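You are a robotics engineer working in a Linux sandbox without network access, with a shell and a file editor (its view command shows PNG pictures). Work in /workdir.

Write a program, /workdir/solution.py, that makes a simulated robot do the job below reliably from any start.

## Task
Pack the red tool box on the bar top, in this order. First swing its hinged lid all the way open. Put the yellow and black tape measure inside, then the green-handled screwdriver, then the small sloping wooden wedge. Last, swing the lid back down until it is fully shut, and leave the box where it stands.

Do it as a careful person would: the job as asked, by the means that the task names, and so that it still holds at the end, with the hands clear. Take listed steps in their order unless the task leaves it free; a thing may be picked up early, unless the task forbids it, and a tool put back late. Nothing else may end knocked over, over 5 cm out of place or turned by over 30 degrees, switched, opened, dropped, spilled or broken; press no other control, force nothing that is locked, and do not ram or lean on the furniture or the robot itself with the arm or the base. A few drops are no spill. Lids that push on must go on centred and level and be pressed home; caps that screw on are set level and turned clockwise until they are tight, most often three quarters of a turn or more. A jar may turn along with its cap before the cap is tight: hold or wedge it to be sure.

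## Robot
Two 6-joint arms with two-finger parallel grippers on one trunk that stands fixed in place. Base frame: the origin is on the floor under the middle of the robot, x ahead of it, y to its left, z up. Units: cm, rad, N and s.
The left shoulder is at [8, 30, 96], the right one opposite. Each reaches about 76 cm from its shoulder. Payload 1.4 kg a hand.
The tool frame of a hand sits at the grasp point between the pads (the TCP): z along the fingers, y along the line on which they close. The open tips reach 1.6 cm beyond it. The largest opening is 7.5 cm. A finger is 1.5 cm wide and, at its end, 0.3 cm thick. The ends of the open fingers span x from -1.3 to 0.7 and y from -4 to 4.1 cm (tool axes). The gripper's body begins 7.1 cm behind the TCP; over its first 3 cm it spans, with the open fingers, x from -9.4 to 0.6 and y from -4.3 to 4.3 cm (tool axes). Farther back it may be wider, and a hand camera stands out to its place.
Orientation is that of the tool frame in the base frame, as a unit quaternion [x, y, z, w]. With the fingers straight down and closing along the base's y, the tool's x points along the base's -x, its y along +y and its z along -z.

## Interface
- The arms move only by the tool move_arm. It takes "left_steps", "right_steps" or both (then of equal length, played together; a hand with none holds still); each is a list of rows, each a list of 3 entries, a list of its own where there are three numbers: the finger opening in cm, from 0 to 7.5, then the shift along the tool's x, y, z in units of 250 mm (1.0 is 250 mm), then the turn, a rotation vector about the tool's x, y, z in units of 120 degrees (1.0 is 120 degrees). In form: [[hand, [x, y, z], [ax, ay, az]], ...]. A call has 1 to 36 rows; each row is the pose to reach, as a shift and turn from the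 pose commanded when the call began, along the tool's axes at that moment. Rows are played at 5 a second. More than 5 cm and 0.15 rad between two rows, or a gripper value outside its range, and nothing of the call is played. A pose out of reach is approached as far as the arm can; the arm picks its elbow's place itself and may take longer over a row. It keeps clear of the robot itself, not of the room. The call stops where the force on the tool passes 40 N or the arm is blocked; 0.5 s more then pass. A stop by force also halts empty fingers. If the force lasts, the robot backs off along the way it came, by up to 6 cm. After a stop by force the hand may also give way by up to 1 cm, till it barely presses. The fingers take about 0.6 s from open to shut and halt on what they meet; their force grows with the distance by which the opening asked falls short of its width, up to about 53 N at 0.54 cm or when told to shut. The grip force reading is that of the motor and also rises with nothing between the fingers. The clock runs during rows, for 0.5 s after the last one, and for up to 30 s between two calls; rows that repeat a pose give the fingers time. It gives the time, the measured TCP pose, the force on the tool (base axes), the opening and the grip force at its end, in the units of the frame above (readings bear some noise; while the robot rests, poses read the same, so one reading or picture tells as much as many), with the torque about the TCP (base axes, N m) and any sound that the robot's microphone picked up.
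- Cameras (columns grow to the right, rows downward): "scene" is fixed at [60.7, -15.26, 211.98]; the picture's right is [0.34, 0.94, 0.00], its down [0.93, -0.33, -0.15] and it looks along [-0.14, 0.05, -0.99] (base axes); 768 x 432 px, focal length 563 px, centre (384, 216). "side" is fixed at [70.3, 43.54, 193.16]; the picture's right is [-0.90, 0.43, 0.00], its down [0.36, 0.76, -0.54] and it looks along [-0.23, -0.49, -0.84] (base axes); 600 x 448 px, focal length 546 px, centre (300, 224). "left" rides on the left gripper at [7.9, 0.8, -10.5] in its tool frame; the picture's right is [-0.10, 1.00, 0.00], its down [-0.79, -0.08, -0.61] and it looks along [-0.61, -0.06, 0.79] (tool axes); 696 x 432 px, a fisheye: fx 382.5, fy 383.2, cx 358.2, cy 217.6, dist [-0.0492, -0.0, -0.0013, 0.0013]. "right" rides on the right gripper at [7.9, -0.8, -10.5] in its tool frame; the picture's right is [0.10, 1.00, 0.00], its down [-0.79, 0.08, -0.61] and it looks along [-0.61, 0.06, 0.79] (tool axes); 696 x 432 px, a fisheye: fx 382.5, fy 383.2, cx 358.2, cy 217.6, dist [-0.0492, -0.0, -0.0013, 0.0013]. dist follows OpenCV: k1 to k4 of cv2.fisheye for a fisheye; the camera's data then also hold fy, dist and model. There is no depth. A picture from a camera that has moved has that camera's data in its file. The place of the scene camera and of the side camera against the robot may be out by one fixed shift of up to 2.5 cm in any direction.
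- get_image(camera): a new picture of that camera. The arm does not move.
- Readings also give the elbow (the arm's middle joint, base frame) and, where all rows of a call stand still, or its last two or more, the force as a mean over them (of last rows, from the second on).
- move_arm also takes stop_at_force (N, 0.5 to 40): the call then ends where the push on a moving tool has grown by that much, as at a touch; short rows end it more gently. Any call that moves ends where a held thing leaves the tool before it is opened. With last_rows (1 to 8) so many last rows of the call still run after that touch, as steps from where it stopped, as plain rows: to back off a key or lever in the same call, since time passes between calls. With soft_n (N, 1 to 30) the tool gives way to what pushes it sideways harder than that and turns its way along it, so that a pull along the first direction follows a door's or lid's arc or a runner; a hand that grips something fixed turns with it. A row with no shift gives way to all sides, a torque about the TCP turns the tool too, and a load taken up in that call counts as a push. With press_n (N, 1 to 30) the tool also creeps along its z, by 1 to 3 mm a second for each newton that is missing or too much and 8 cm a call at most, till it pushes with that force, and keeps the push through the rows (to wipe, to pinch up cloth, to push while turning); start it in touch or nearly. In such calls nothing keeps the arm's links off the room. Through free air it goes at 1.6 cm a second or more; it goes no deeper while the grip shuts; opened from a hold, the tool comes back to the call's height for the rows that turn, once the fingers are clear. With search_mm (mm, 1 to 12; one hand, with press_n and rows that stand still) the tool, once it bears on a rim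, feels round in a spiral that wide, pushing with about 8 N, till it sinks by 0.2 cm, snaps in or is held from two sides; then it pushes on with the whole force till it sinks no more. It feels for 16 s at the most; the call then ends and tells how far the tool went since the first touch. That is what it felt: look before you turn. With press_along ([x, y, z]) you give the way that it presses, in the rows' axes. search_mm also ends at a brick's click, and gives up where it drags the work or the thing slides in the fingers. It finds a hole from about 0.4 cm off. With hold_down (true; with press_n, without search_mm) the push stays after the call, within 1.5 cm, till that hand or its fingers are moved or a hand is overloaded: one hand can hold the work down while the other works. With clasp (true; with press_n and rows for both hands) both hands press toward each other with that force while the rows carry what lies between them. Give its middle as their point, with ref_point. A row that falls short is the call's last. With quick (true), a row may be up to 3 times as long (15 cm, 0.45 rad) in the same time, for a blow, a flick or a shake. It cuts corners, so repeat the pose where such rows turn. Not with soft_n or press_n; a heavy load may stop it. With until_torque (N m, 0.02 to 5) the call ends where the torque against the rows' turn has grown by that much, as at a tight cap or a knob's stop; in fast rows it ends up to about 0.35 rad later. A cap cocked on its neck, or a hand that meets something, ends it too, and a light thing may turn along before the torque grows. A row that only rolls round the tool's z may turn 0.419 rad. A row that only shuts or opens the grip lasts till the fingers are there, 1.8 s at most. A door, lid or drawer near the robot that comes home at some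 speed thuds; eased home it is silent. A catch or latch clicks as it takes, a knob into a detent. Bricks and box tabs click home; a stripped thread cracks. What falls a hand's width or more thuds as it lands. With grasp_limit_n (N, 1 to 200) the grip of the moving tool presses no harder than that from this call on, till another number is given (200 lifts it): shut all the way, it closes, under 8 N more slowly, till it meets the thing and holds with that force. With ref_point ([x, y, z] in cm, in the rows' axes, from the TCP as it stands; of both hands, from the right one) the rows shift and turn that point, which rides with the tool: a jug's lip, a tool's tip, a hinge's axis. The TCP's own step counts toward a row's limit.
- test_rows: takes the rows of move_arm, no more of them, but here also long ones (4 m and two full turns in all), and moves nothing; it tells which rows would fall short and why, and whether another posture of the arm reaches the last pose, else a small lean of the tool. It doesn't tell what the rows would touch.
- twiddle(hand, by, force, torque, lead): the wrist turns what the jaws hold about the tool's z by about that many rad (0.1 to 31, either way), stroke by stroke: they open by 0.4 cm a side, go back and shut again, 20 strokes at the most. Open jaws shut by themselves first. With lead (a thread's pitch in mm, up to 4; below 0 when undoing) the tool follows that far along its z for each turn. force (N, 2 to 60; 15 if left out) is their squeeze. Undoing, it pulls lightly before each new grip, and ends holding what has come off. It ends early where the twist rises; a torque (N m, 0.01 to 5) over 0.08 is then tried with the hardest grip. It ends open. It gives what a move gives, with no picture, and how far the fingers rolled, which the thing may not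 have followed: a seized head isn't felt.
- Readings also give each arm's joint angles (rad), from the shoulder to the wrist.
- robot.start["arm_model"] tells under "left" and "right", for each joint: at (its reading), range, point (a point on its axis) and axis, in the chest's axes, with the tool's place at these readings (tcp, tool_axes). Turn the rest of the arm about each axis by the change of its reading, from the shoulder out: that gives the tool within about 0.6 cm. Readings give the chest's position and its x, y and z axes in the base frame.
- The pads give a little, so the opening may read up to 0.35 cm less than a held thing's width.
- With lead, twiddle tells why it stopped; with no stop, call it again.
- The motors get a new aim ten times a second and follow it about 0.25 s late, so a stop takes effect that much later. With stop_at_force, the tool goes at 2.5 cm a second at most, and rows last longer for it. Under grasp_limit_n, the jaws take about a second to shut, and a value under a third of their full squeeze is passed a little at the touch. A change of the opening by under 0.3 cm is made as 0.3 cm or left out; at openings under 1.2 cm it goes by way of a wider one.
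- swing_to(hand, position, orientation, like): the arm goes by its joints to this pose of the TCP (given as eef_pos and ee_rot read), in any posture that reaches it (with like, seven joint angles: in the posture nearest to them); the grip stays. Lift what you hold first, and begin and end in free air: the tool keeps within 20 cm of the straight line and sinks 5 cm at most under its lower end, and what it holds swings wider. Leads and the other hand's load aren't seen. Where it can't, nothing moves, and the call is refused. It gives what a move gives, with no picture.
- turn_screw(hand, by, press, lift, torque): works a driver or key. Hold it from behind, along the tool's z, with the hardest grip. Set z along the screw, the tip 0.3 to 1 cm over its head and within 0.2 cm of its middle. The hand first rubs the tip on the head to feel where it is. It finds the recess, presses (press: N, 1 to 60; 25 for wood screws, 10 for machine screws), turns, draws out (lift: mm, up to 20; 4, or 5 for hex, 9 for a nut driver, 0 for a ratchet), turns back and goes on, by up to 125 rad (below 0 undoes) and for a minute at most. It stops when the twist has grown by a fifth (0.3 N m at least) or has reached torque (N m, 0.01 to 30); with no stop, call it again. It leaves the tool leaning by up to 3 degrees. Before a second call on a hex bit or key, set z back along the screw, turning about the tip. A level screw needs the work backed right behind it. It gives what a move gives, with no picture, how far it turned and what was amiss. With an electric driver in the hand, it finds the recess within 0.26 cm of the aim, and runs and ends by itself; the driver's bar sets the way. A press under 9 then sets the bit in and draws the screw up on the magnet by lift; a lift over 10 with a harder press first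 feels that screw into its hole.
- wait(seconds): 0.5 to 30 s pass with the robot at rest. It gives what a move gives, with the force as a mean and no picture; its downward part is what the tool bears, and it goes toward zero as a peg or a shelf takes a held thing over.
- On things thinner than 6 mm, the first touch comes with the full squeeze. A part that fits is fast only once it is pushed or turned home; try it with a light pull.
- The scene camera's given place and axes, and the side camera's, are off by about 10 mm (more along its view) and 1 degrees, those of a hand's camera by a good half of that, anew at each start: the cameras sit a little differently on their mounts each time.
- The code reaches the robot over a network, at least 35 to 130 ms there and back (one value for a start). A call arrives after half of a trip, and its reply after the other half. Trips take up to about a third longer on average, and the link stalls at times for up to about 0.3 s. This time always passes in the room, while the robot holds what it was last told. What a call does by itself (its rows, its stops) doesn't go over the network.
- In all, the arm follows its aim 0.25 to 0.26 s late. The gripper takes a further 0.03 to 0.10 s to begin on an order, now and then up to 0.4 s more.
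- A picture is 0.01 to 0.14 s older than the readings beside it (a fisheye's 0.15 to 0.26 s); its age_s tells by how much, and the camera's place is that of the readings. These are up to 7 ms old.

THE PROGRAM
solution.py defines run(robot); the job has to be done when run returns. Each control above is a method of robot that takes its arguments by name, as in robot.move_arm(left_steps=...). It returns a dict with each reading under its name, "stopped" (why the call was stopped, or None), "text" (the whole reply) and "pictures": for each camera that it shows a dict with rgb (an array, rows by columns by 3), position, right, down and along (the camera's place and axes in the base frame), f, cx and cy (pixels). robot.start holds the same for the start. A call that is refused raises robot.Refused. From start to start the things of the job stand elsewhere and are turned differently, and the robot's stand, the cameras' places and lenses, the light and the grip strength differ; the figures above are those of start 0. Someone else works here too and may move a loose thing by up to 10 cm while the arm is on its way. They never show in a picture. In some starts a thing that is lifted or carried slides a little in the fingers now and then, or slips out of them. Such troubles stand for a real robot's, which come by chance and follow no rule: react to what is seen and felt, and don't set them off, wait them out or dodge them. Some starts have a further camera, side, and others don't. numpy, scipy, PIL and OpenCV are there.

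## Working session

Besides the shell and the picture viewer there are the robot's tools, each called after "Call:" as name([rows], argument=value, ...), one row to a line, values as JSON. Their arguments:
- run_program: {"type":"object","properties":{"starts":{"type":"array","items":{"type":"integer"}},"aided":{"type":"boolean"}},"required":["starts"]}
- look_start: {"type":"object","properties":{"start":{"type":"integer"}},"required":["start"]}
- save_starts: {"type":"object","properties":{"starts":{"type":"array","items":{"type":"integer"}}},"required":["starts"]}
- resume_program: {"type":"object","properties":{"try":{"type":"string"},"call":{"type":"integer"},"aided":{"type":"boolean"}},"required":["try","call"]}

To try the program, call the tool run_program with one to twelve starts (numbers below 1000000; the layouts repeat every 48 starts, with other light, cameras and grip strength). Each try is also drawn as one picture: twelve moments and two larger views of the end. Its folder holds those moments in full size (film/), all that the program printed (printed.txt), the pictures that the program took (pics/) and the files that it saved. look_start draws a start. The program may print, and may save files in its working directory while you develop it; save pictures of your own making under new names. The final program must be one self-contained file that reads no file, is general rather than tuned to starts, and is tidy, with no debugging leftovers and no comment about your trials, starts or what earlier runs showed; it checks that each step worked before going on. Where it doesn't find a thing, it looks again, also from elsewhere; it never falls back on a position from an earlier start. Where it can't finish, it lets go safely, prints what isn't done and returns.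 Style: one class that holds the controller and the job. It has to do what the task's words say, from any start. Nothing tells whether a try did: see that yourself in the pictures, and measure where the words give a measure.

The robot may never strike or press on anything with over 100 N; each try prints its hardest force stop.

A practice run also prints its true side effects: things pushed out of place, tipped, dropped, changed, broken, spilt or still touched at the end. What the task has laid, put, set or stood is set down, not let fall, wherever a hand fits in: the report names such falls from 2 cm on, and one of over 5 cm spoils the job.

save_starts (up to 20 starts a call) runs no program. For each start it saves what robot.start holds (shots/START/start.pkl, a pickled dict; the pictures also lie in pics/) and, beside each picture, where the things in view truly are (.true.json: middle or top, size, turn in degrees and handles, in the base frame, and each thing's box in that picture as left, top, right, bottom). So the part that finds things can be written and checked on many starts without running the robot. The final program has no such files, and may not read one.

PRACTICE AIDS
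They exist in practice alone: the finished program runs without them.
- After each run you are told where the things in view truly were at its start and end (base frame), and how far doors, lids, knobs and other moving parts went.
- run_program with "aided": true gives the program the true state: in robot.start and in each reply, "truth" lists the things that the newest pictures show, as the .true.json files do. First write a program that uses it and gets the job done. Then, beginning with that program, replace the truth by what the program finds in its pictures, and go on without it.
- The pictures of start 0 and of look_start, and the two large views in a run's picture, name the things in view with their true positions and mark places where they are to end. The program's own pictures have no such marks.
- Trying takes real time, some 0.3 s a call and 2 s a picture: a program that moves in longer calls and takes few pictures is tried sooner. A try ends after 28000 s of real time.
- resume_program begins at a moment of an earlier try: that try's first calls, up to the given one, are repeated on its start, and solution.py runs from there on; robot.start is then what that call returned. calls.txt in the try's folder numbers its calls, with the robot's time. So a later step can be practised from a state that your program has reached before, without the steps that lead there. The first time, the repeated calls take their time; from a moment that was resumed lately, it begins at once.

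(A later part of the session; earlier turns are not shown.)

```bash
cd /workdir; cat src/a_head.py src/a2_fit.py src/a3_colour.py
```

```text
"""Packs the tool box: opens the lid, puts in tape measure, screwdriver and wedge, shuts the lid.

Lengths are in cm.  Poses are 4 x 4 matrices in the base frame; most helpers also take stacks of them.
The box frame has its origin under the middle of the box, x along the hinge and y toward the lid's lip.
"""
from types import SimpleNamespace as Record

import cv2
import numpy as np
from numpy import radians
from numpy.linalg import inv, norm
from scipy.optimize import least_squares
from scipy.spatial import ConvexHull
from scipy.spatial.transform import Rotation

# ---------------------------------------------------------------- geometry


def turn(axis, angle):
    """Rotation about the x (0), y (1) or z (2) axis."""
    angle = np.asarray(angle, float)
    pose = np.tile(np.eye(4), angle.shape + (1, 1))
    i, j = (axis + 1) % 3, (axis + 2) % 3
    pose[..., i, i] = pose[..., j, j] = np.cos(angle)
    pose[..., j, i] = np.sin(angle)
    pose[..., i, j] = -np.sin(angle)
    return pose


def shift(*offset):
    """Translation, given as one vector or as x, y and z."""
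    offset = np.asarray(offset[0]) if len(offset) == 1 else np.stack(np.broadcast_arrays(*offset), -1)
    pose = np.tile(np.eye(4), offset.shape[:-1] + (1, 1))
    pose[..., :3, 3] = offset
    return pose


def twist(vector):
    """Pose from a shift and a rotation vector."""
    vector = np.asarray(vector, float)
    pose = shift(vector[..., :3])
    pose[..., :3, :3] = Rotation.from_rotvec(vector[..., 3:6]).as_matrix()
    return pose


def untwist(pose):
    return np.concatenate([pose[..., :3, 3], Rotation.from_matrix(pose[..., :3, :3]).as_rotvec()], -1)


def aim(heading, tilt, roll=0):
    """Tool orientation: fingers tilted from straight down toward a heading, then rolled (degrees)."""
    return turn(2, radians(heading)) @ turn(1, np.pi - radians(tilt)) @ turn(2, radians(roll))


def carry(pose, points):
    """Points given in a pose's frame, in the frame outside it."""
    origin = pose[..., None, :3, 3] if pose.ndim > 2 else pose[:3, 3]
    return np.asarray(points, float) @ np.swapaxes(pose[..., :3, :3], -1, -2) + origin


def between(first, last, count):
    """Poses evenly along the straight way from one pose to another, without the first."""
    return first @ twist(np.linspace(0, 1, count + 1)[1:, None] * untwist(inv(first) @ last))


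def unit(vector):
    return vector / (norm(vector, axis=-1, keepdims=True) + 1e-12)


def grid(*axes):
    """All combinations of the values on the axes, one to a row."""
    return np.stack([axis.ravel() for axis in np.meshgrid(*axes, indexing="ij")], -1).astype(float)


def bound(pose, balls):
    """The block (pose, half sizes) around balls given as rows of x, y, z, radius."""
    low, high = (balls[:, :3] - balls[:, 3:]).min(0), (balls[:, :3] + balls[:, 3:]).max(0)
    return pose @ shift((low + high) / 2), (high - low) / 2


def distance(points, pose, half):
    """Signed distance from points to a block."""
    over = abs(carry(inv(pose), points)) - half
    deepest = np.maximum(np.maximum(over[..., 0], over[..., 1]), over[..., 2])
    over = np.maximum(over, 0)
    return np.sqrt(np.einsum("...i,...i", over, over)) + np.minimum(deepest, 0)


def climb(random, rate, samples, spread, rounds, keep=None, brood=12):
    """Improves rows of parameters, or the best few of them, by ever smaller random changes; the best come first.

    rate gives the costs of rows, and spread is the size of the first changes.  Returns the rows and their costs."""
    costs = rate(samples)
    order = np.argsort(costs)[:keep]
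    values, costs, strides = samples[order], costs[order], 0 * samples[order]
    for size in np.geomspace(1, 0.1, rounds):
        boldness, momentum = random.uniform(0, 1.4, (2, brood, len(values), 1))
        tries = values + size * boldness * spread * random.normal(size=(brood, *values.shape)) + momentum * strides
        rated = rate(tries.reshape(-1, values.shape[1])).reshape(brood, -1)
        strides = (tries[rated.argmin(0), np.arange(len(values))] - values) * (rated.min(0) < costs)[:, None]
        values, costs = values + strides, np.minimum(costs, rated.min(0))
    return values[np.argsort(costs)], np.sort(costs)


def short(value, enough):
    """By how much a value falls short."""
    return np.maximum(enough - value, 0)


# ---------------------------------------------------------------- the arms

LOWEST = np.array([-2.583, -1.536, 0.035, -1.536, 0.035, -2.059])
HIGHEST = np.array([3.019, 2.059, 3.054, 1.536, 3.107, 2.059])
FREE_LOW = LOWEST + [0.05, 0.05, 0.47, 0.05, 0.2, 0.05]      # short of a stretched elbow or a folded wrist
FREE_HIGH = HIGHEST - [0.05, 0.05, 0.1, 0.05, 0.2, 0.05]
FRICTION = np.array([4, 10, 5, 6, 6, 5]) * 1e-3              # rad by which each joint trails its command
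STIFFNESS = np.array([80, 80, 80, 10, 10, 10]) * 100         # N cm per rad
MOST_BIAS = np.array([0.03, 0.05, 0.05, 0.14, 0.14, 0.06])   # rad that a command may add against sag
WIDE = 7.5                                                   # the largest opening
TIP = 1.6                                                    # from the TCP to the fingertips


def chain(side, q):
    """Frames of upper arm, forearm, wrist and tool; side is 1 for the right arm and -1 for the left."""
    upper = shift(6, -30 * side, 96) @ turn(2, side * q[..., 0]) @ shift(2, 0, 0) @ turn(1, q[..., 1])
    fore = upper @ shift(0, 0, 26.4) @ turn(1, q[..., 2] - np.pi / 2)
    wrist = fore @ shift(24.5, 0, 6) @ turn(1, q[..., 3])
    flange = wrist @ shift(7.4, 0, 0) @ turn(2, side * (np.pi / 2 - q[..., 4])) @ turn(0, side * q[..., 5])
    return upper, fore, wrist, flange @ (shift(16.63, 0, -4.4) @ turn(1, np.pi / 2))


def unchain(side, tool):
    """Joint angles that give a tool pose; the farther it is out of reach, the more the elbow overstretches."""
    centre = tool[..., :3, 3] - 16.63 * tool[..., :3, 2] - 4.4 * tool[..., :3, 0] - [6, -30 * side, 96]
    yaw = np.arctan2(centre[..., 1], centre[..., 0])
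    flange = turn(2, -yaw) @ tool @ turn(1, -np.pi / 2)
    swing = np.arcsin(np.clip(flange[..., 1, 0], -1, 1))
    pitch = np.arctan2(-flange[..., 2, 0], flange[..., 0, 0])
    rest = turn(2, -swing) @ turn(1, -pitch) @ flange
    out = np.hypot(centre[..., 0], centre[..., 1]) - 2 - 7.4 * np.cos(pitch)
    up = centre[..., 2] + 7.4 * np.sin(pitch)
    upper, fore = 26.4, np.hypot(24.5, 6)
    cosine = (out ** 2 + up ** 2 - upper ** 2 - fore ** 2) / (2 * upper * fore)
    bend = np.arccos(np.clip(cosine, -1, 1))
    shoulder = np.arctan2(out, up) - np.arctan2(fore * np.sin(bend), upper + fore * np.cos(bend))
    elbow = bend + np.arctan2(6, 24.5)
    return np.stack([side * yaw, shoulder, elbow - np.maximum(cosine - 1, 0), pitch - shoulder - elbow + np.pi / 2,
                     np.pi / 2 - side * swing, side * np.arctan2(rest[..., 2, 1], rest[..., 1, 1])], -1)


def arm_balls(opening):
    """The arm's bulk as (link, balls); the last two entries are the fingers and their ends."""
    def pair(*balls):
        return [[x, way * (opening / 2 + y), z, radius] for x, y, z, radius in balls for way in (1, -1)]

    parts = [(0, [[0, 0, z, 4] for z in (12, 19, 26.4)]),
             (1, [[x, 0, 6, 3.4] for x in (4, 9, 14, 19, 24.5)]),
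             (2, [[3, 0, 3, 3.2], [7.4, 0, 6.3, 4]]),
             (3, [[-4.4, 0, z, 3.2] for z in (-11, -15, -19)]),
             (3, [[8.8, 0, -11.7, 2]] + [[x, 0, -12, 1] for x in (0.5, 3, 5.5)]),
             (3, [[x, y, -8.3, 1.5] for x in (-0.7, -4.4, -8.1) for y in (-3.3, 0, 3.3)]),
             (3, pair((-0.5, 0.6, -4, 1.1), (-0.6, 0.9, -6, 1.2), (-3.2, 0.7, -4.3, 1.2), (-5.8, 0.9, -5.8, 1.1),
                      (-8.4, 0.9, -6.6, 1))),
             (3, pair((0.35, 0.15, 1.25, 0.35), (-0.4, 0.15, 1.25, 0.35), (-0.2, 0.2, -0.3, 0.8), (-0.7, 0.4, -2, 1.1)))]
    return [(link, np.array(balls, float)) for link, balls in parts]


# ---------------------------------------------------------------- pictures


def camera_pose(picture):
    axes = np.array([picture["right"], picture["down"], picture["along"]], float).T
    return twist(np.r_[picture["position"], Rotation.from_matrix(axes).as_rotvec()])


def fisheye(picture, angle):
    """Distance from the picture's middle, in focal lengths, of a ray at this angle from the axis."""
    return angle * (1 + sum(k * angle ** (2 * i + 2) for i, k in enumerate(picture["dist"])))


def rays(picture, pixels):
    """Directions, in the camera's frame, in which pixels look."""
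    flat = (np.asarray(pixels) + 0.5 - [picture["cx"], picture["cy"]]) / [picture["f"], picture.get("fy", picture["f"])]
    radius = norm(flat, axis=-1, keepdims=True)
    angle = np.arctan(radius)
    if picture.get("model") == "fisheye":
        table = np.linspace(0, 1.6, 400)
        angle = np.interp(radius, fisheye(picture, table), table)
    return np.concatenate([unit(flat) * np.sin(angle), np.cos(angle)], -1)


def project(picture, points):
    """Pixels at which points in the camera's frame appear."""
    angle = np.minimum(np.arctan2(norm(points[..., :2], axis=-1, keepdims=True), points[..., 2:]), 1.5)
    radius = fisheye(picture, angle) if picture.get("model") == "fisheye" else np.tan(angle)
    return (unit(points[..., :2]) * radius * [picture["f"], picture.get("fy", picture["f"])]
            + [picture["cx"] - 0.5, picture["cy"] - 0.5])


def solid(points):
    """The convex body around points: its corners, faces, and edges with the two faces that meet there."""
    hull = ConvexHull(points, qhull_options="QJ Pp")
    edges = np.array([(face, other, *np.delete(hull.simplices[face], k))
                      for face, others in enumerate(hull.neighbors) for k, other in enumerate(others) if face < other])
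    return Record(corners=hull.points, faces=hull.equations, planes=np.unique(hull.equations.round(3), axis=0),
                  sides=edges[:, :2], edges=hull.points[edges[:, 2:]])


def rim(body, pose):
    """The edges of a body's silhouette, in its own frame, when it has this pose in a camera's frame."""
    facing = body.faces @ inv(pose)[:, 3] > 0
    return body.edges[facing[body.sides[:, 0]] != facing[body.sides[:, 1]]]


def paint(picture, body, pose, margin=0):
    """The mask that a body with this pose in the camera's frame covers, with so many more pixels on each side."""
    mask = np.zeros(np.add(picture["rgb"].shape[:2], 2 * margin), "u1")
    middle = project(picture, carry(pose, body.corners.mean(0)))
    for first, last in carry(pose, rim(body, pose)):
        fan = np.vstack([project(picture, np.linspace(first, last, 2 + int(norm(last - first) / 2))), middle]) + margin
        cv2.fillPoly(mask, [(np.clip(fan, -4000, 4000) * 16).astype("i4")], 1, shift=4)
    return mask > 0


def sample(image, pixels):
    """An image's values at pixels; beyond its border, those on the border."""
    pixels = np.clip(pixels.round(), 0, np.array(image.shape[::-1]) - 1).astype(int)
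    return image[pixels[..., 1], pixels[..., 0]]


def nearness(body, poses, directions):
    """One over the distance at which rays meet a body, for a stack of its poses in the camera's frame; else 0."""
    planes = body.planes @ inv(poses)
    slopes, front = -planes[..., :3] / planes[..., 3:], planes[..., 3:] > 0
    directions = np.c_[directions, np.ones(len(directions))].T.astype("f4")
    entries = (np.concatenate([slopes * front, ~front], -1).astype("f4") @ directions).min(-2)
    exits = (np.concatenate([slopes * ~front, 0 * front], -1).astype("f4") @ directions).max(-2)
    return entries * (entries > exits)


def swell(mask, pixels):
    return cv2.distanceTransform((~mask).astype("u1"), cv2.DIST_L2, 5) < pixels + 0.5


def opened(mask, pixels):
    """A mask without its specks and thin lines."""
    return cv2.morphologyEx(mask.astype("u1"), cv2.MORPH_OPEN, np.ones((pixels, pixels))) > 0


def outline(picture, mask, hidden, most=200):
    """Rays along a mask's border, each set on the sharpest change of colour, and the outward normals there."""
    contours = cv2.findContours(mask.astype("u1"), cv2.RETR_LIST, cv2.CHAIN_APPROX_NONE)[0]
    pixels = np.vstack([np.zeros((0, 2), int)] + [contour[:, 0] for contour in contours if len(contour) > 12])
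    pixels = pixels[~hidden[pixels[:, 1], pixels[:, 0]]]
    pixels = pixels[::1 + len(pixels) // most]
    if not len(pixels):
        return Record(rays=np.zeros((0, 3)), normals=np.zeros((0, 3)), focal=picture["f"])
    slopes = np.gradient(cv2.GaussianBlur(mask.astype("f4"), (0, 0), 1.6))
    out = -unit(np.stack([slope[pixels[:, 1], pixels[:, 0]] for slope in slopes[::-1]], -1))
    steps = np.arange(-2.5, 3.6, 0.5)
    probes = (pixels[:, None] + out[:, None] * steps[:, None]).astype("f4")
    profiles = cv2.remap(cv2.GaussianBlur(picture["rgb"].astype("f4"), (0, 0), 0.7), probes, None, cv2.INTER_LINEAR)
    change = norm(profiles[:, 2:] - profiles[:, :-2], axis=-1)
    change = np.maximum(change - 0.6 * change.max(1, keepdims=True), 0) + 1e-9
    pixels = pixels + out * (change @ steps[1:-1] / change.sum(1))[:, None]
    directions = rays(picture, pixels)
    normals = unit(np.cross(rays(picture, pixels + out[:, ::-1] * [-1, 1]), directions))
    return Record(rays=directions, normals=normals, focal=picture["f"])


def graze(body, pose, border):
    """By how many pixels a border's rays pass outside a body, the points they pass and the normals there."""
    ends = carry(pose, rim(body, pose))
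    if not len(ends):
        return np.full(len(border.rays), 1e3), border.rays, border.normals
    planes = unit(np.cross(ends[:, 0], ends[:, 1]))
    planes *= -np.sign(planes @ carry(pose, body.corners.mean(0)))[:, None]
    gaps = np.where(border.normals @ planes.T > 0.6, border.rays @ planes.T, -1)
    planes, (first, last) = planes[gaps.argmax(1)], ends[gaps.argmax(1)].transpose(1, 0, 2)
    along = np.cross(border.rays, planes)
    share = (first * along).sum(1) / (((first - last) * along).sum(1) + 1e-12)
    points = first + np.clip(share, 0, 1)[:, None] * (last - first)
    beyond = np.maximum(abs((unit(points) * along).sum(1)) - 0.02, 0)
    return np.copysign(np.hypot(gaps.max(1), beyond), gaps.max(1)) * border.focal, points, planes


def misfit(bodies, pose, border):
    """The same for whichever of several bodies each ray passes most closely."""
    gaps, points, planes = map(np.array, zip(*[graze(body, pose, border) for body in bodies]))
    nearest = abs(gaps).argmin(0), np.arange(len(border.rays))
    return gaps[nearest], points[nearest], planes[nearest]


def fit(place, spread, parts, coarse, rounds=14, start=None):
    """Parameters that lay bodies on borders, and how firmly the borders fix them.

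    parts holds (bodies, border); place gives their poses in the camera's frame for a stack of parameters.
    spread is the parameters' likely size, and coarse the misfit in pixels that is likely at first."""
    values = np.zeros(len(spread)) if start is None else np.array(start)
    nudges = 1e-4 * np.vstack([np.zeros(len(spread)), np.eye(len(spread))])
    prior = np.diag(np.power(spread, -2.0))
    for scale in np.maximum(np.geomspace(coarse, 0.8, rounds), 1.5):
        firmness, pull = 0 * prior, prior @ values
        for (bodies, border), poses in zip(parts, place(values + nudges)):
            gaps, points, planes = misfit(bodies, poses[0], border)
            moves = (carry(poses[1:] @ inv(poses[0]), points) - points) / 1e-4
            slopes = -(moves * planes).sum(-1) / norm(points, axis=1) * border.focal
            weighed = slopes * (0.25 / scale ** 2 / (1 + (gaps / scale) ** 2) ** 2)
            firmness, pull = firmness + weighed @ slopes.T, pull + weighed @ gaps
        values = values - np.linalg.solve(firmness + prior, pull)
    return values, firmness


def agreement(parts, poses, within=2.0):
    """The share of the borders' rays that graze their bodies."""
    gaps = np.concatenate([misfit(bodies, pose, border)[0] for (bodies, border), pose in zip(parts, poses)])
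    return (abs(gaps) < within).sum() / (len(gaps) + 5)


def blobs(mask, smallest):
    """The connected parts of a mask that have at least so many pixels, the largest first."""
    count, labels, stats, _ = cv2.connectedComponentsWithStats(mask.astype("u1"))
    order = sorted(range(1, count), key=lambda k: -stats[k, 4])
    return [labels == k for k in order[:8] if stats[k, 4] >= smallest]


def filled(mask):
    """A mask without its holes."""
    contours = cv2.findContours(mask.astype("u1"), cv2.RETR_EXTERNAL, cv2.CHAIN_APPROX_SIMPLE)[0]
    return cv2.drawContours(np.zeros(mask.shape, "u1"), contours, -1, 1, cv2.FILLED) > 0


def fingertips(grey, expected):
    """The pixels of the two fingertips' inner corners near where they are expected; nan where one isn't clear."""
    found = np.full((2, 2), np.nan)
    for k, (column, row) in enumerate(expected.astype(int)):
        window = cv2.resize(grey[row - 45:row + 60, column - 45:column + 45], None, fx=4, fy=4)
        dark, light = np.percentile(window[-60:], 10), np.percentile(window[:240], 60)
        labels = cv2.connectedComponents((window < (dark + light) / 2).astype("u1"))[1]
        finger = labels == 1 + np.bincount(labels[-1], minlength=2)[1:].argmax()
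        top = finger.any(1).argmax()
        widths = finger[top + 24:top + 80].sum(1)
        if light - dark > 60 and 4 < top < 330 and 15 < widths.min() and widths.max() < 130:
            rows = finger[top + 24:top + 64]
            inner = rows.argmax(1) if column == int(expected[:, 0].max()) else 360 - rows[:, ::-1].argmax(1)
            found[k] = column - 45.5 + inner.mean() / 4, row - 45.5 + top / 4
    return found


def colours(picture):
    """Masks of the colours that tell the things apart, judged against the picture's pale parts."""
    image = cv2.GaussianBlur(picture["rgb"].astype("f4"), (0, 0), 0.7)
    sample = image[::4, ::4].reshape(-1, 3)
    pale = np.median(np.vstack([sample[sample.min(1) > np.maximum(0.75 * sample.max(1), 130)], [[210] * 3] * 200]), 0)
    red, green, blue = (image / pale).transpose(2, 0, 1)
    total = red + green + 0.2
    lid = red - green - 1.5 * np.maximum(green - blue, 0) - 0.5 * np.maximum(blue - green - 0.07, 0) > 0.12 * total
    return Record(lid=lid, dark=(np.maximum(red, green) < 0.42) & ~lid,
                  green=green - np.maximum(red, blue) > 0.09 * total,
                  yellow=(green - blue > 0.2 * total) & (abs(red - green) < 0.38 * (green - blue)),
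                  wood=(red - blue > 0.105 * total) & (red - green > 0.22 * (green - blue)) & ~lid & (red > 0.25))
```

```bash
cd /workdir; cat src/b_model.py src/c_motion.py
```

```text
# ---------------------------------------------------------------- the box and the things


def rounded(length, width, radius, height):
    """Points round a rectangle of these half sizes with round corners."""
    arc = np.linspace(0, np.pi / 2, 5)
    corner = np.c_[length - radius * (1 - np.cos(arc)), width - radius * (1 - np.sin(arc)), np.full(5, height)]
    return np.vstack([corner * signs for signs in grid((1, -1), (1, -1), (1,))])


def turned(count, *rings):
    """Points on circles about the z axis, each given as radius and height."""
    arc = np.linspace(0, 2 * np.pi, count, endpoint=False)
    return np.array([(radius * np.cos(a), radius * np.sin(a), height) for radius, height in rings for a in arc])


def beads(points, radius):
    return np.c_[points, np.full(len(points), radius)]


TOP = 89.5                       # height of the bar top
FLOOR = 0.4                      # of the box's floor over it
RIM = 12.4
HINGE = np.array([0, -10.6, RIM])
AJAR, FULLY_OPEN = 16, 105       # degrees; when it is ajar, one hand passes the lid to the other
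LID_MOMENT, LID_BALANCE = 65, 67     # N cm of its weight about the hinge at most, and degrees at which it has none
LID = solid(np.vstack([rounded(20.3, 10.45, 1.65, 12.6)] + [
    rounded(20.3 - inset, 10.45 - inset, 1.65 - 0.6 * inset, 16.87 + 1.22 * np.sin(arc))
    for arc in np.linspace(0, np.pi / 2, 5) for inset in [0.29 + 1.76 * (1 - np.cos(arc))]]))
BODY = solid(np.vstack([rounded(20.25, 10.43, 1.6, RIM), rounded(19.56, 9.85, 1.6, 0.35), rounded(19.16, 9.45, 1.2, 0)]))
PLAIN_GRASPS = grid(range(-55, 56, 11), (0, 1), (0,), (0,), (0,))
CUBE = solid(grid((-1, 1), (-1, 1), (-1, 1)))
MOUTH = solid(grid((-19, 19), (-9, 9), (RIM - 0.1, RIM)))
WALLS = [((0, 10.2, 6.2), (20.3, 0.7, 6.2)), ((0, -10, 6.2), (20.3, 0.5, 6.2)),
         ((19.7, 0, 6.2), (0.6, 10.4, 6.2)), ((-19.7, 0, 6.2), (0.6, 10.4, 6.2))]
LID_BLOCKS = [((0, 0.2, 15.3), (20.3, 10.7, 2.8)), ((0, 0, 19.6), (7.5, 1.5, 1.8))]
FINGER = [solid([(0.7, 0, 1.6), (0.7, 0.25, 1.6), (-0.3, 0, 1.6), (0.7, 0.75, -1), (-2, 0, -2), (0.7, 0, -3)]),
          solid([(0.7, 0, -1), (0.7, 0.75, -1), (-2, 0, -2), (0.7, 2.5, -5.2), (0.7, 2.5, -7), (0.7, 0, -7),
                 (-9.4, 0, -6.5), (-9.4, 2, -6.5)])]


def swung(angle):
    """The lid's pose in the box frame when it is open by so many degrees."""
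    return shift(HINGE) @ turn(0, radians(angle)) @ shift(-HINGE)


def new_things():
    """The things to pack, in their order, each about its centre of mass.

    bright and dark: its bodies of its own colour, and black ones; area: the most cm2 of that colour that can show;
    rests: its ways to lie, the usual one first; blocks: its bulk; spare: blocks that the fingers keep off;
    grips: point, leeway along x, closing axis, width, and degrees by which the fingers may be askew."""
    case = np.vstack([turned(16, (radius, -1.55), (radius, 1.55), (radius - 0.6, -2.2), (radius - 0.6, 2.2)) + [x, y, 0]
                      for x, y, radius in ((1.95, 1.02, 2.28), (2.03, -1.39, 2.21), (-2.2, -1.81, 1.84), (-2.39, 1.99, 1.69))])
    tape = Record(name="tape measure", colour="yellow", area=32, pass_mark=0.67, weight=2.0, tippy=(2, 2), corners=case,
                  bright=[solid(turned(24, (3.07, 2.24), (3.07, 2.27))), solid(grid((2.7, 3.08), (-3.6, 3.6), (-1.84, 2.26))),
                          solid(grid((2.7, 3.08), (-3.6, 3.6), (2.07, 2.27))), solid(grid((4.1, 5.3), (0.7, 1.8), (-0.6, 0.6)))],
                  dark=[solid(case), solid(turned(24, (1.92, 2.4), (1.92, 2.44)))],
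                  balls=beads(grid((-2.7, 0, 2.9), (-2.2, 0, 2.2), (-0.8, 0.8)), 1.4),
                  rests=[np.eye(4)] + [turn(axis, way * np.pi / 2) for axis in (0, 1) for way in (1, -1)],
                  grips=[((0, 0, 0.4), 0.4, (0, 1, 0), 7.1, 0), ((0, 0, 0), 1, (0, 0, 1), 4.4, 10)],
                  blocks=[((0.1, 0, 0), (4.1, 3.6, 2.2))], spare=[((4.7, -1.2, 0), (0.6, 3.2, 0.8))])
    handle = turned(12, (1.3, -7.5), (1.3, 0.9), (0.64, 2.55))[:, ::-1]
    driver = Record(name="screwdriver", colour="green", area=26, pass_mark=0.8, weight=0.9, tippy=(0.3, 1), bright=[solid(handle)], dark=[],
                    corners=np.vstack([handle, turned(4, (0.3, 14.5))[:, ::-1]]),
                    balls=np.vstack([beads(grid((-6.3, -4, -1.7, 0.6), (0,), (0,)), 1.3),
                                     beads(grid(np.arange(3.1, 15, 1.85), (0,), (0,)), 0.4)]),
                    rests=[np.eye(4)], grips=[((-2.7, 0, 0), 2.5, (0, 1, 0), 2.6, 20)],
                    blocks=[((-2.5, 0, 0), (5, 1.3, 1.3)), ((8.5, 0, 0), (6, 0.3, 0.3))], spare=[])
    prism = np.array([(x, y, z) for x, z in ((-7.33, -1.67), (3.67, -1.67), (3.67, 3.33)) for y in (-1.8, 1.8)])
    slope = np.arctan2(5, 11)
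    wedge = Record(name="wedge", colour="wood", area=52, pass_mark=0.82, weight=0.6, tippy=(1.5, 1), bright=[solid(prism)], dark=[], corners=prism,
                   balls=beads([(x, y, z) for x, z in ((-6.8, -1.2), (-3.4, -1.2), (0, -1.2), (3.2, -1.2), (3.2, 0.8),
                                                       (3.2, 2.8), (0, 1.2), (-3.4, -0.4)) for y in (-1.3, 1.3)], 0.5),
                   rests=[np.eye(4), turn(0, np.pi / 2), turn(0, -np.pi / 2), turn(1, np.pi + slope), turn(1, np.pi / 2)],
                   grips=[((0.6, 0, 0), 1, (0, 1, 0), 3.6, 16),
                          ((0, 0, 0), 1, (-np.sin(slope / 2), 0, np.cos(slope / 2)), 3.2, 8)],
                   blocks=[((0.9, 0, 0.8), (2.8, 1.8, 2.5)), ((-4.6, 0, -0.5), (2.8, 1.8, 1.2))], spare=[])
    for thing in (tape, driver, wedge):
        thing.pose, thing.carried, thing.packed, thing.spike = None, False, False, None
    driver.spike = grid(np.linspace(3.5, 13, 12), (0,), (0,))
    return [tape, driver, wedge]


def lowest(pose, thing):
    """The height of a thing's lowest point."""
    return (pose[..., 2, :3] @ thing.corners.T).min(-1) + pose[..., 2, 3]


def apart(thing, first, second):
    """The farthest that a point of a thing goes from one pose to another."""
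    return norm(carry(first, thing.corners) - carry(second, thing.corners), axis=1).max()


def level(pose):
    """The upright pose on the bar top that is nearest to a pose."""
    return shift(*pose[:2, 3], TOP) @ turn(2, np.arctan2(pose[1, 0], pose[0, 0]))


class Packer:
    """Controls both arms and does the job."""

    def __init__(self, robot):
        self.robot = robot
        self.random = np.random.default_rng(0)
        self.left, self.right = self.arms = [self.new_arm("left", -1), self.new_arm("right", 1)]
        self.note(robot.start)
        for arm in self.arms:
            arm.lens = robot.start["pictures"][arm.name]
            arm.mount = arm.stated_mount = inv(self.tool(arm)) @ camera_pose(arm.lens)
        self.box = None
        self.lid = 0.0
        self.things = new_things()
        self.fixed = {name: None for name in robot.start["pictures"] if name not in ("left", "right")}

    @staticmethod
    def new_arm(name, side):
        return Record(name=name, side=side, offsets=np.zeros(6), base=np.zeros(3), opening=WIDE, held=None,
                      force=np.zeros(3), views=[], brightest=0)

    # ------------------------------------------------------------ where the arms are

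    def note(self, reply):
        for arm in self.arms:
            arm.q = np.delete(reply[arm.name + "_joint angles"], 2)
            arm.width = reply[arm.name + "_gripper_width"]

    def links(self, arm, q):
        return [shift(arm.base) @ frame for frame in chain(arm.side, q + arm.offsets)]

    def tool(self, arm, q=None):
        return self.links(arm, arm.q if q is None else q)[3]

    def joints(self, arm, pose):
        return unchain(arm.side, shift(-arm.base) @ pose) - arm.offsets

    @staticmethod
    def slack(arm, q):
        """How far joint angles are from the ends of their ranges; negative if they are beyond."""
        room = np.minimum(q + np.minimum(arm.offsets, 0) - FREE_LOW, FREE_HIGH - q - np.maximum(arm.offsets, 0))
        return room.min(-1)

    def blocks(self, arm):
        """What an arm has to keep clear of, as (name, pose, half sizes)."""
        other = self.right if arm is self.left else self.left
        frames = self.links(other, other.q)
        blocks = [("trunk", shift(-2, 0, 130), (5, 5, 45))]
        for link, balls in arm_balls(other.opening):
            blocks.append(("arm", *bound(frames[link], balls + [0, 0, 0, 1.5])))
        if self.box is not None:
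            blocks += [("box", self.box @ shift(middle), half) for middle, half in WALLS]
            blocks += [("lid", self.box @ swung(self.lid) @ shift(middle), half) for middle, half in LID_BLOCKS]
        for thing in self.things:
            if thing.pose is not None and thing is not arm.held:
                for name, parts in ((thing.name, thing.blocks), ("part of " + thing.name, thing.spare)):
                    blocks += [("packed" if thing.packed else name, thing.pose @ shift(middle), half) for middle, half in parts]
        return blocks

    def room(self, arm, q, opening=None, load=None, touch=(), ignore=()):
        """Clearances at a stack of joint angles: of everything, and of fingertips and load from the top alone.

        load is a thing with its poses in the hand; the fingers may meet the blocks named in touch."""
        frames = self.links(arm, q)
        parts = arm_balls(arm.opening if opening is None else opening)
        if load or arm.held:
            thing, in_hand = load or (arm.held, arm.held.in_hand)
            frames.append(frames[3] @ in_hand)
            parts.append((4, thing.balls))
        starts = np.cumsum([0] + [len(balls) for _, balls in parts])
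        hand, fingers, ends = starts[3], starts[6], starts[7]
        points = np.concatenate([carry(frames[link], balls[:, :3]) for link, balls in parts], 1)
        radii = np.concatenate([balls[:, 3] for _, balls in parts])
        heights = points[..., 2] - radii - TOP
        own = distance(points[:, hand:], frames[0] @ shift(0, 0, 8), (4, 4.5, 20)) - radii[hand:]
        clear = np.minimum(heights[:, :ends].min(1), own.min(1))
        middles, spans = points.mean(0), radii + norm(points - points.mean(0), axis=-1).max(0)
        for name, pose, half in self.blocks(arm):
            near = (distance(middles, pose, half) - spans < 6) & (name not in ignore)
            near[fingers:] &= name not in touch
            if near.any():
                gaps = (distance(points[:, near], pose, half) - radii[near]).min(1)
                clear = np.minimum(clear, 1 + 2 * gaps if name == "packed" else gaps)
        return np.minimum(clear, 6), heights[:, ends:].min(1)

    # ------------------------------------------------------------ moving

    def restart(self, arm):
        """Makes the pose where the arm is its commanded one, so that rows count from a known pose."""
        pose = chain(arm.side, np.clip(arm.q, LOWEST + 0.02, HIGHEST - 0.02))[3]
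        try:
            self.note(self.robot.swing_to(hand=arm.name, position=pose[:3, 3].tolist(),
                                          orientation=Rotation.from_matrix(pose[:3, :3]).as_quat().tolist(),
                                          like=np.insert(arm.q, 2, 0).tolist()))
        except self.robot.Refused:
            pass
        arm.sent, arm.goal, arm.command = pose, arm.q, unchain(arm.side, pose)
        arm.bias, arm.way = np.zeros(6), np.zeros(6)

    def play(self, arm, path, pace=4.0, forces=None, rest=1):
        """Moves through a list of joint angles, by at most pace cm a row; tells whether nothing stopped it.

        The commands lead the angles by the joints' friction, by the sag learned so far, and by their give under
        the forces that the TCP is to bear; the last of these forces is kept up afterwards."""
        path = np.atleast_2d(path)
        forces = np.broadcast_to(arm.force if forces is None else forces, (len(path), 3))
        places = self.tool(arm, path[:, None] + 1e-4 * np.eye(7)[:, 1:])[..., :3, 3]
        loads = np.einsum("njk,nk->nj", places[:, 1:] - places[:, :1], forces) / 1e-4 / STIFFNESS
        arm.force = forces[-1]
        leads = []
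        for before, after in zip(np.vstack([arm.goal, path[:-1]]), path):
            arm.way = np.where(abs(after - before) > 1e-3, np.sign(after - before), arm.way)
            leads.append(FRICTION * arm.way)
        commands = np.vstack([arm.command, np.clip(path + leads + arm.bias + loads, LOWEST + 0.01, HIGHEST - 0.01)])
        commands[:, 2] = np.maximum(commands[:, 2], 0.35)
        fine = np.vstack([commands[0]] + [np.linspace(a, b, 2 + int(abs(b - a).max() / 0.03))[1:]
                                          for a, b in zip(commands, commands[1:])])
        poses = chain(arm.side, fine)[3]
        steps = untwist(inv(poses[:-1]) @ poses[1:])
        efforts = np.r_[0, np.cumsum(np.max([norm(steps[:, :3], axis=1) / pace + 1e-9,
                                             norm(steps[:, 3:], axis=1) / min(0.135, 0.05 * pace),
                                             abs(np.diff(fine, axis=0)).max(1) / 0.15], 0))]
        count = int(np.ceil(efforts[-1]))
        speeds = np.minimum(1, 0.4 * np.minimum(np.arange(count + 2) + 1, count + 2 - np.arange(count + 2)))
        marks = np.cumsum(speeds if count > 1 else [1.0])
        rows = np.stack([np.interp(marks / marks[-1] * efforts[-1], efforts, joint) for joint in fine.T], -1)
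        poses = chain(arm.side, np.vstack([rows] + [rows[-1]] * rest))[3]
        for chunk in np.array_split(poses, int(np.ceil(len(poses) / 36))):
            steps = untwist(inv(arm.sent) @ chunk)
            reply = self.robot.move_arm(**{arm.name + "_steps": [
                [float(arm.opening), (step[:3] / 25).tolist(), (step[3:] / radians(120)).tolist()] for step in steps]})
            self.note(reply)
            arm.sent = chunk[-1]
            if reply["stopped"] or any("out of reach" in key for key in reply):
                self.restart(arm)
                return False
        arm.goal, arm.command = path[-1], commands[-1]
        return True

    def settle(self, arm, within=0.2, tries=5):
        """Corrects the command until the TCP is within so many cm (along each tool axis) of its goal."""
        for _ in range(tries):
            miss = untwist(inv(self.tool(arm)) @ self.tool(arm, arm.goal))
            if (abs(miss[:3]) < within).all() and norm(miss[3:]) < 0.03:
                return True
            error = arm.goal - arm.q
            error[abs(error) < [0.0012, 0.002, 0.002, 0.003, 0.003, 0.005]] = 0
            arm.bias = np.clip(arm.bias + np.where(error * arm.way < 0, 0.4, 0.9) * error, -MOST_BIAS, MOST_BIAS)
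            arm.way = np.where(error == 0, arm.way, np.sign(error))
            if not self.play(arm, arm.goal, rest=0):
                break
        return False

    def grip(self, arm, opening, gently=False):
        for step in np.linspace(min(arm.width, WIDE), opening, 3)[1:] if gently else [opening]:
            arm.opening = step
            self.play(arm, arm.goal, rest=3)

    def line(self, arm, first, last):
        """Joint angles along the straight way between two poses, or None if the arm can't follow it."""
        step = untwist(inv(first) @ last)
        q = self.joints(arm, between(first, last, 1 + int(norm(step[:3]) + 12 * norm(step[3:]))))
        return q if self.slack(arm, q).min() > -0.04 else None

    def slide(self, arm, pose, pace=1.5, forces=None):
        path = self.line(arm, self.tool(arm, arm.goal), pose)
        return path is not None and self.play(arm, path, pace, forces)

    def shaft(self, arm, pose, rise, opening, touch=()):
        """Joint angles that lead from a pose up by so many cm, at first in the fingers' plane; or None."""
        shares = np.linspace(0, 1, 11)[:, None]

        def ways(values):
            bends = (values[:, None, :6] * shares + values[:, None, 6:] * shares ** 2).reshape(-1, 6)
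            bends[:, 2] = np.tile(rise * shares[:, 0], len(values))
            return shift(pose[:3, 3]) @ twist(bends) @ shift(-pose[:3, 3]) @ pose

        def rate(values):
            poses = ways(values)
            q = self.joints(arm, poses)
            clear, heights = self.room(arm, q, opening, touch=touch)
            aside = untwist(inv(pose) @ poses).reshape(len(values), -1, 6)[:, int(np.ceil(25 / rise))]
            costs = self.tightness(self.slack(arm, q), clear, heights - min(heights[0], 0)).reshape(len(values), -1)
            return costs.mean(1) + costs.max(1) + norm(aside * [0.1, 2, 0, 6, 1, 6], axis=1) + 0.1 * norm(values / spread, axis=1)

        spread = np.tile([2, 2, 1, 0.1, 0.1, 0.1], 2) * rise / 8
        samples = spread * self.random.normal(size=(300, 12)) * np.linspace(0, 1.5, 300)[:, None]
        q = self.joints(arm, ways(climb(self.random, rate, samples, 0.6 * spread, 14, 4)[0][:1]))
        clear = self.room(arm, q, opening, touch=touch)[0]
        return q if self.slack(arm, q).min() > -0.03 and clear.min() > min(0.6, clear[0] - 0.2) else None

    @staticmethod
    def tightness(slack, clear, heights):
        """A cost for having little to spare in the joints' ranges and in room; it soars where they fail."""
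        return (5 * short(slack, 0.12) + 0.4 * short(clear, 2.8) ** 2
                + 150 * short(slack, 0.02) + 10 * short(clear, 1) + 10 * short(heights, -0.3))

    def route(self, arm, goal, margin=3.5):
        """A smooth way to the goal's joint angles that keeps clear of everything, or None.

        What is held stays low and over the bar top."""
        def curve(knots, count):
            t = np.linspace(0, 1, count)[:, None]
            return ([1, 4, 6, 4, 1] * t ** np.arange(5) * (1 - t) ** np.arange(4, -1, -1)) @ knots

        def rate(paths):
            flat = paths.reshape(-1, 6)
            clear = np.minimum(*self.room(arm, flat)).reshape(paths.shape[:2])
            places = self.tool(arm, flat)[:, :3, 3].reshape(len(paths), -1, 3)
            strides = norm(np.diff(places, axis=1), axis=-1) + 10 * norm(np.diff(paths, axis=1), axis=-1)
            strain = np.maximum(margin - clear, 0) ** 2 + 100 * np.maximum(-self.slack(arm, paths), 0)
            if arm.held:
                strain += np.maximum(self.edge() + 5 - places[..., 0], 0) + 0.03 * (places[..., 2] - TOP)
            return (strides * (1 + strain[:, 1:] + strain[:, :-1])).sum(1), clear.min(1)

        straight = np.linspace(arm.goal, goal, 5)
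        needed = min(2.0, 0.7 * rate(straight[None, [0, 4]])[1][0])
        if not arm.held and rate(curve(straight, 40)[None])[1][0] > min(margin, needed / 0.71 + 2 * (needed == 2)):
            return curve(straight, 40)
        for boldness in (0.25, 0.5, 0.8):
            best, mean, spread = straight, straight, boldness * np.array([0, 1, 1, 1, 0])[:, None] * np.ones(6)
            for _ in range(14):
                knots = np.concatenate([[best], mean + spread * self.random.normal(size=(60, 5, 6))])
                elite = knots[np.argsort(rate(curve(knots, 20))[0])[:8]]
                best, mean, spread = elite[0], elite.mean(0), 0.5 * spread + 0.5 * elite.std(0)
            path = curve(best, 80)
            if rate(path[None])[1][0] > needed and self.slack(arm, path[8:-8]).min() > -0.045:
                return path
        return None

    def travel(self, arm, goal, margin=3.5):
        path = self.route(arm, goal, margin) if self.slack(arm, goal) > -0.04 else None
        return path is not None and self.play(arm, path, 2.5 if arm.held else 4.0, rest=2)

    def park(self, arm):
        """Draws the arm back to its side, from where its camera overlooks that part of the top."""
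        goal = self.joints(arm, shift(29, -35 * arm.side, 111) @ aim(0, 27))
        if abs(goal - arm.goal).max() > 0.1:
            self.travel(arm, goal)
            arm.bias = np.zeros(6)
        if arm.opening < WIDE:
            self.grip(arm, WIDE)

    def edge(self):
        """The top reaches at least as near to the robot as the box that stands on it."""
        return carry(self.box, BODY.corners)[:, 0].min()

    def viewpoints(self, arm, points, reach, margin=3.5, steep=20):
        """Joint angles from which the hand's camera sees points from about that far, with their merits."""
        count = 4000
        middle = points.mean(0)
        bearing = np.degrees(np.arctan2(middle[1] + 30 * arm.side, middle[0] - 6))
        heading, dip, roll = self.random.uniform([bearing - 60, steep, -80], [bearing + 60, 85, 80], (count, 3)).T
        cameras = (shift(middle) @ aim(heading, 90 - dip, roll + 90) @ turn(0, -0.25)
                   @ shift(self.random.uniform(0.8, 1.25, (count, 1)) * reach * [0, np.sin(0.25), -np.cos(0.25)]))
        q = self.joints(arm, cameras @ inv(arm.mount))
        possible = self.slack(arm, q) > 0.05
        if possible.any():
            possible[possible] = np.minimum(*self.room(arm, q[possible])) > margin
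        q, cameras = q[possible], cameras[possible]
        return q, cameras, ~sample(swell(self.blind(arm), 12), project(arm.lens, carry(inv(cameras), points)))

    def blind(self, arm):
        """The pixels of a hand's camera that show nothing of the room: fingers, gripper and borders."""
        mask = np.ones(arm.lens["rgb"].shape[:2], bool)
        mask[3:-70, 3:-3] = False
        mask |= rays(arm.lens, np.indices(mask.shape)[::-1].transpose(1, 2, 0))[..., 2] < np.cos(1.0)
        for way in (1, -1):
            for part in FINGER:
                mask |= paint(arm.lens, part, inv(arm.mount) @ np.diag([1.0, way, 1, 1]) @ shift(0, arm.width / 2, 0))
        return mask
```

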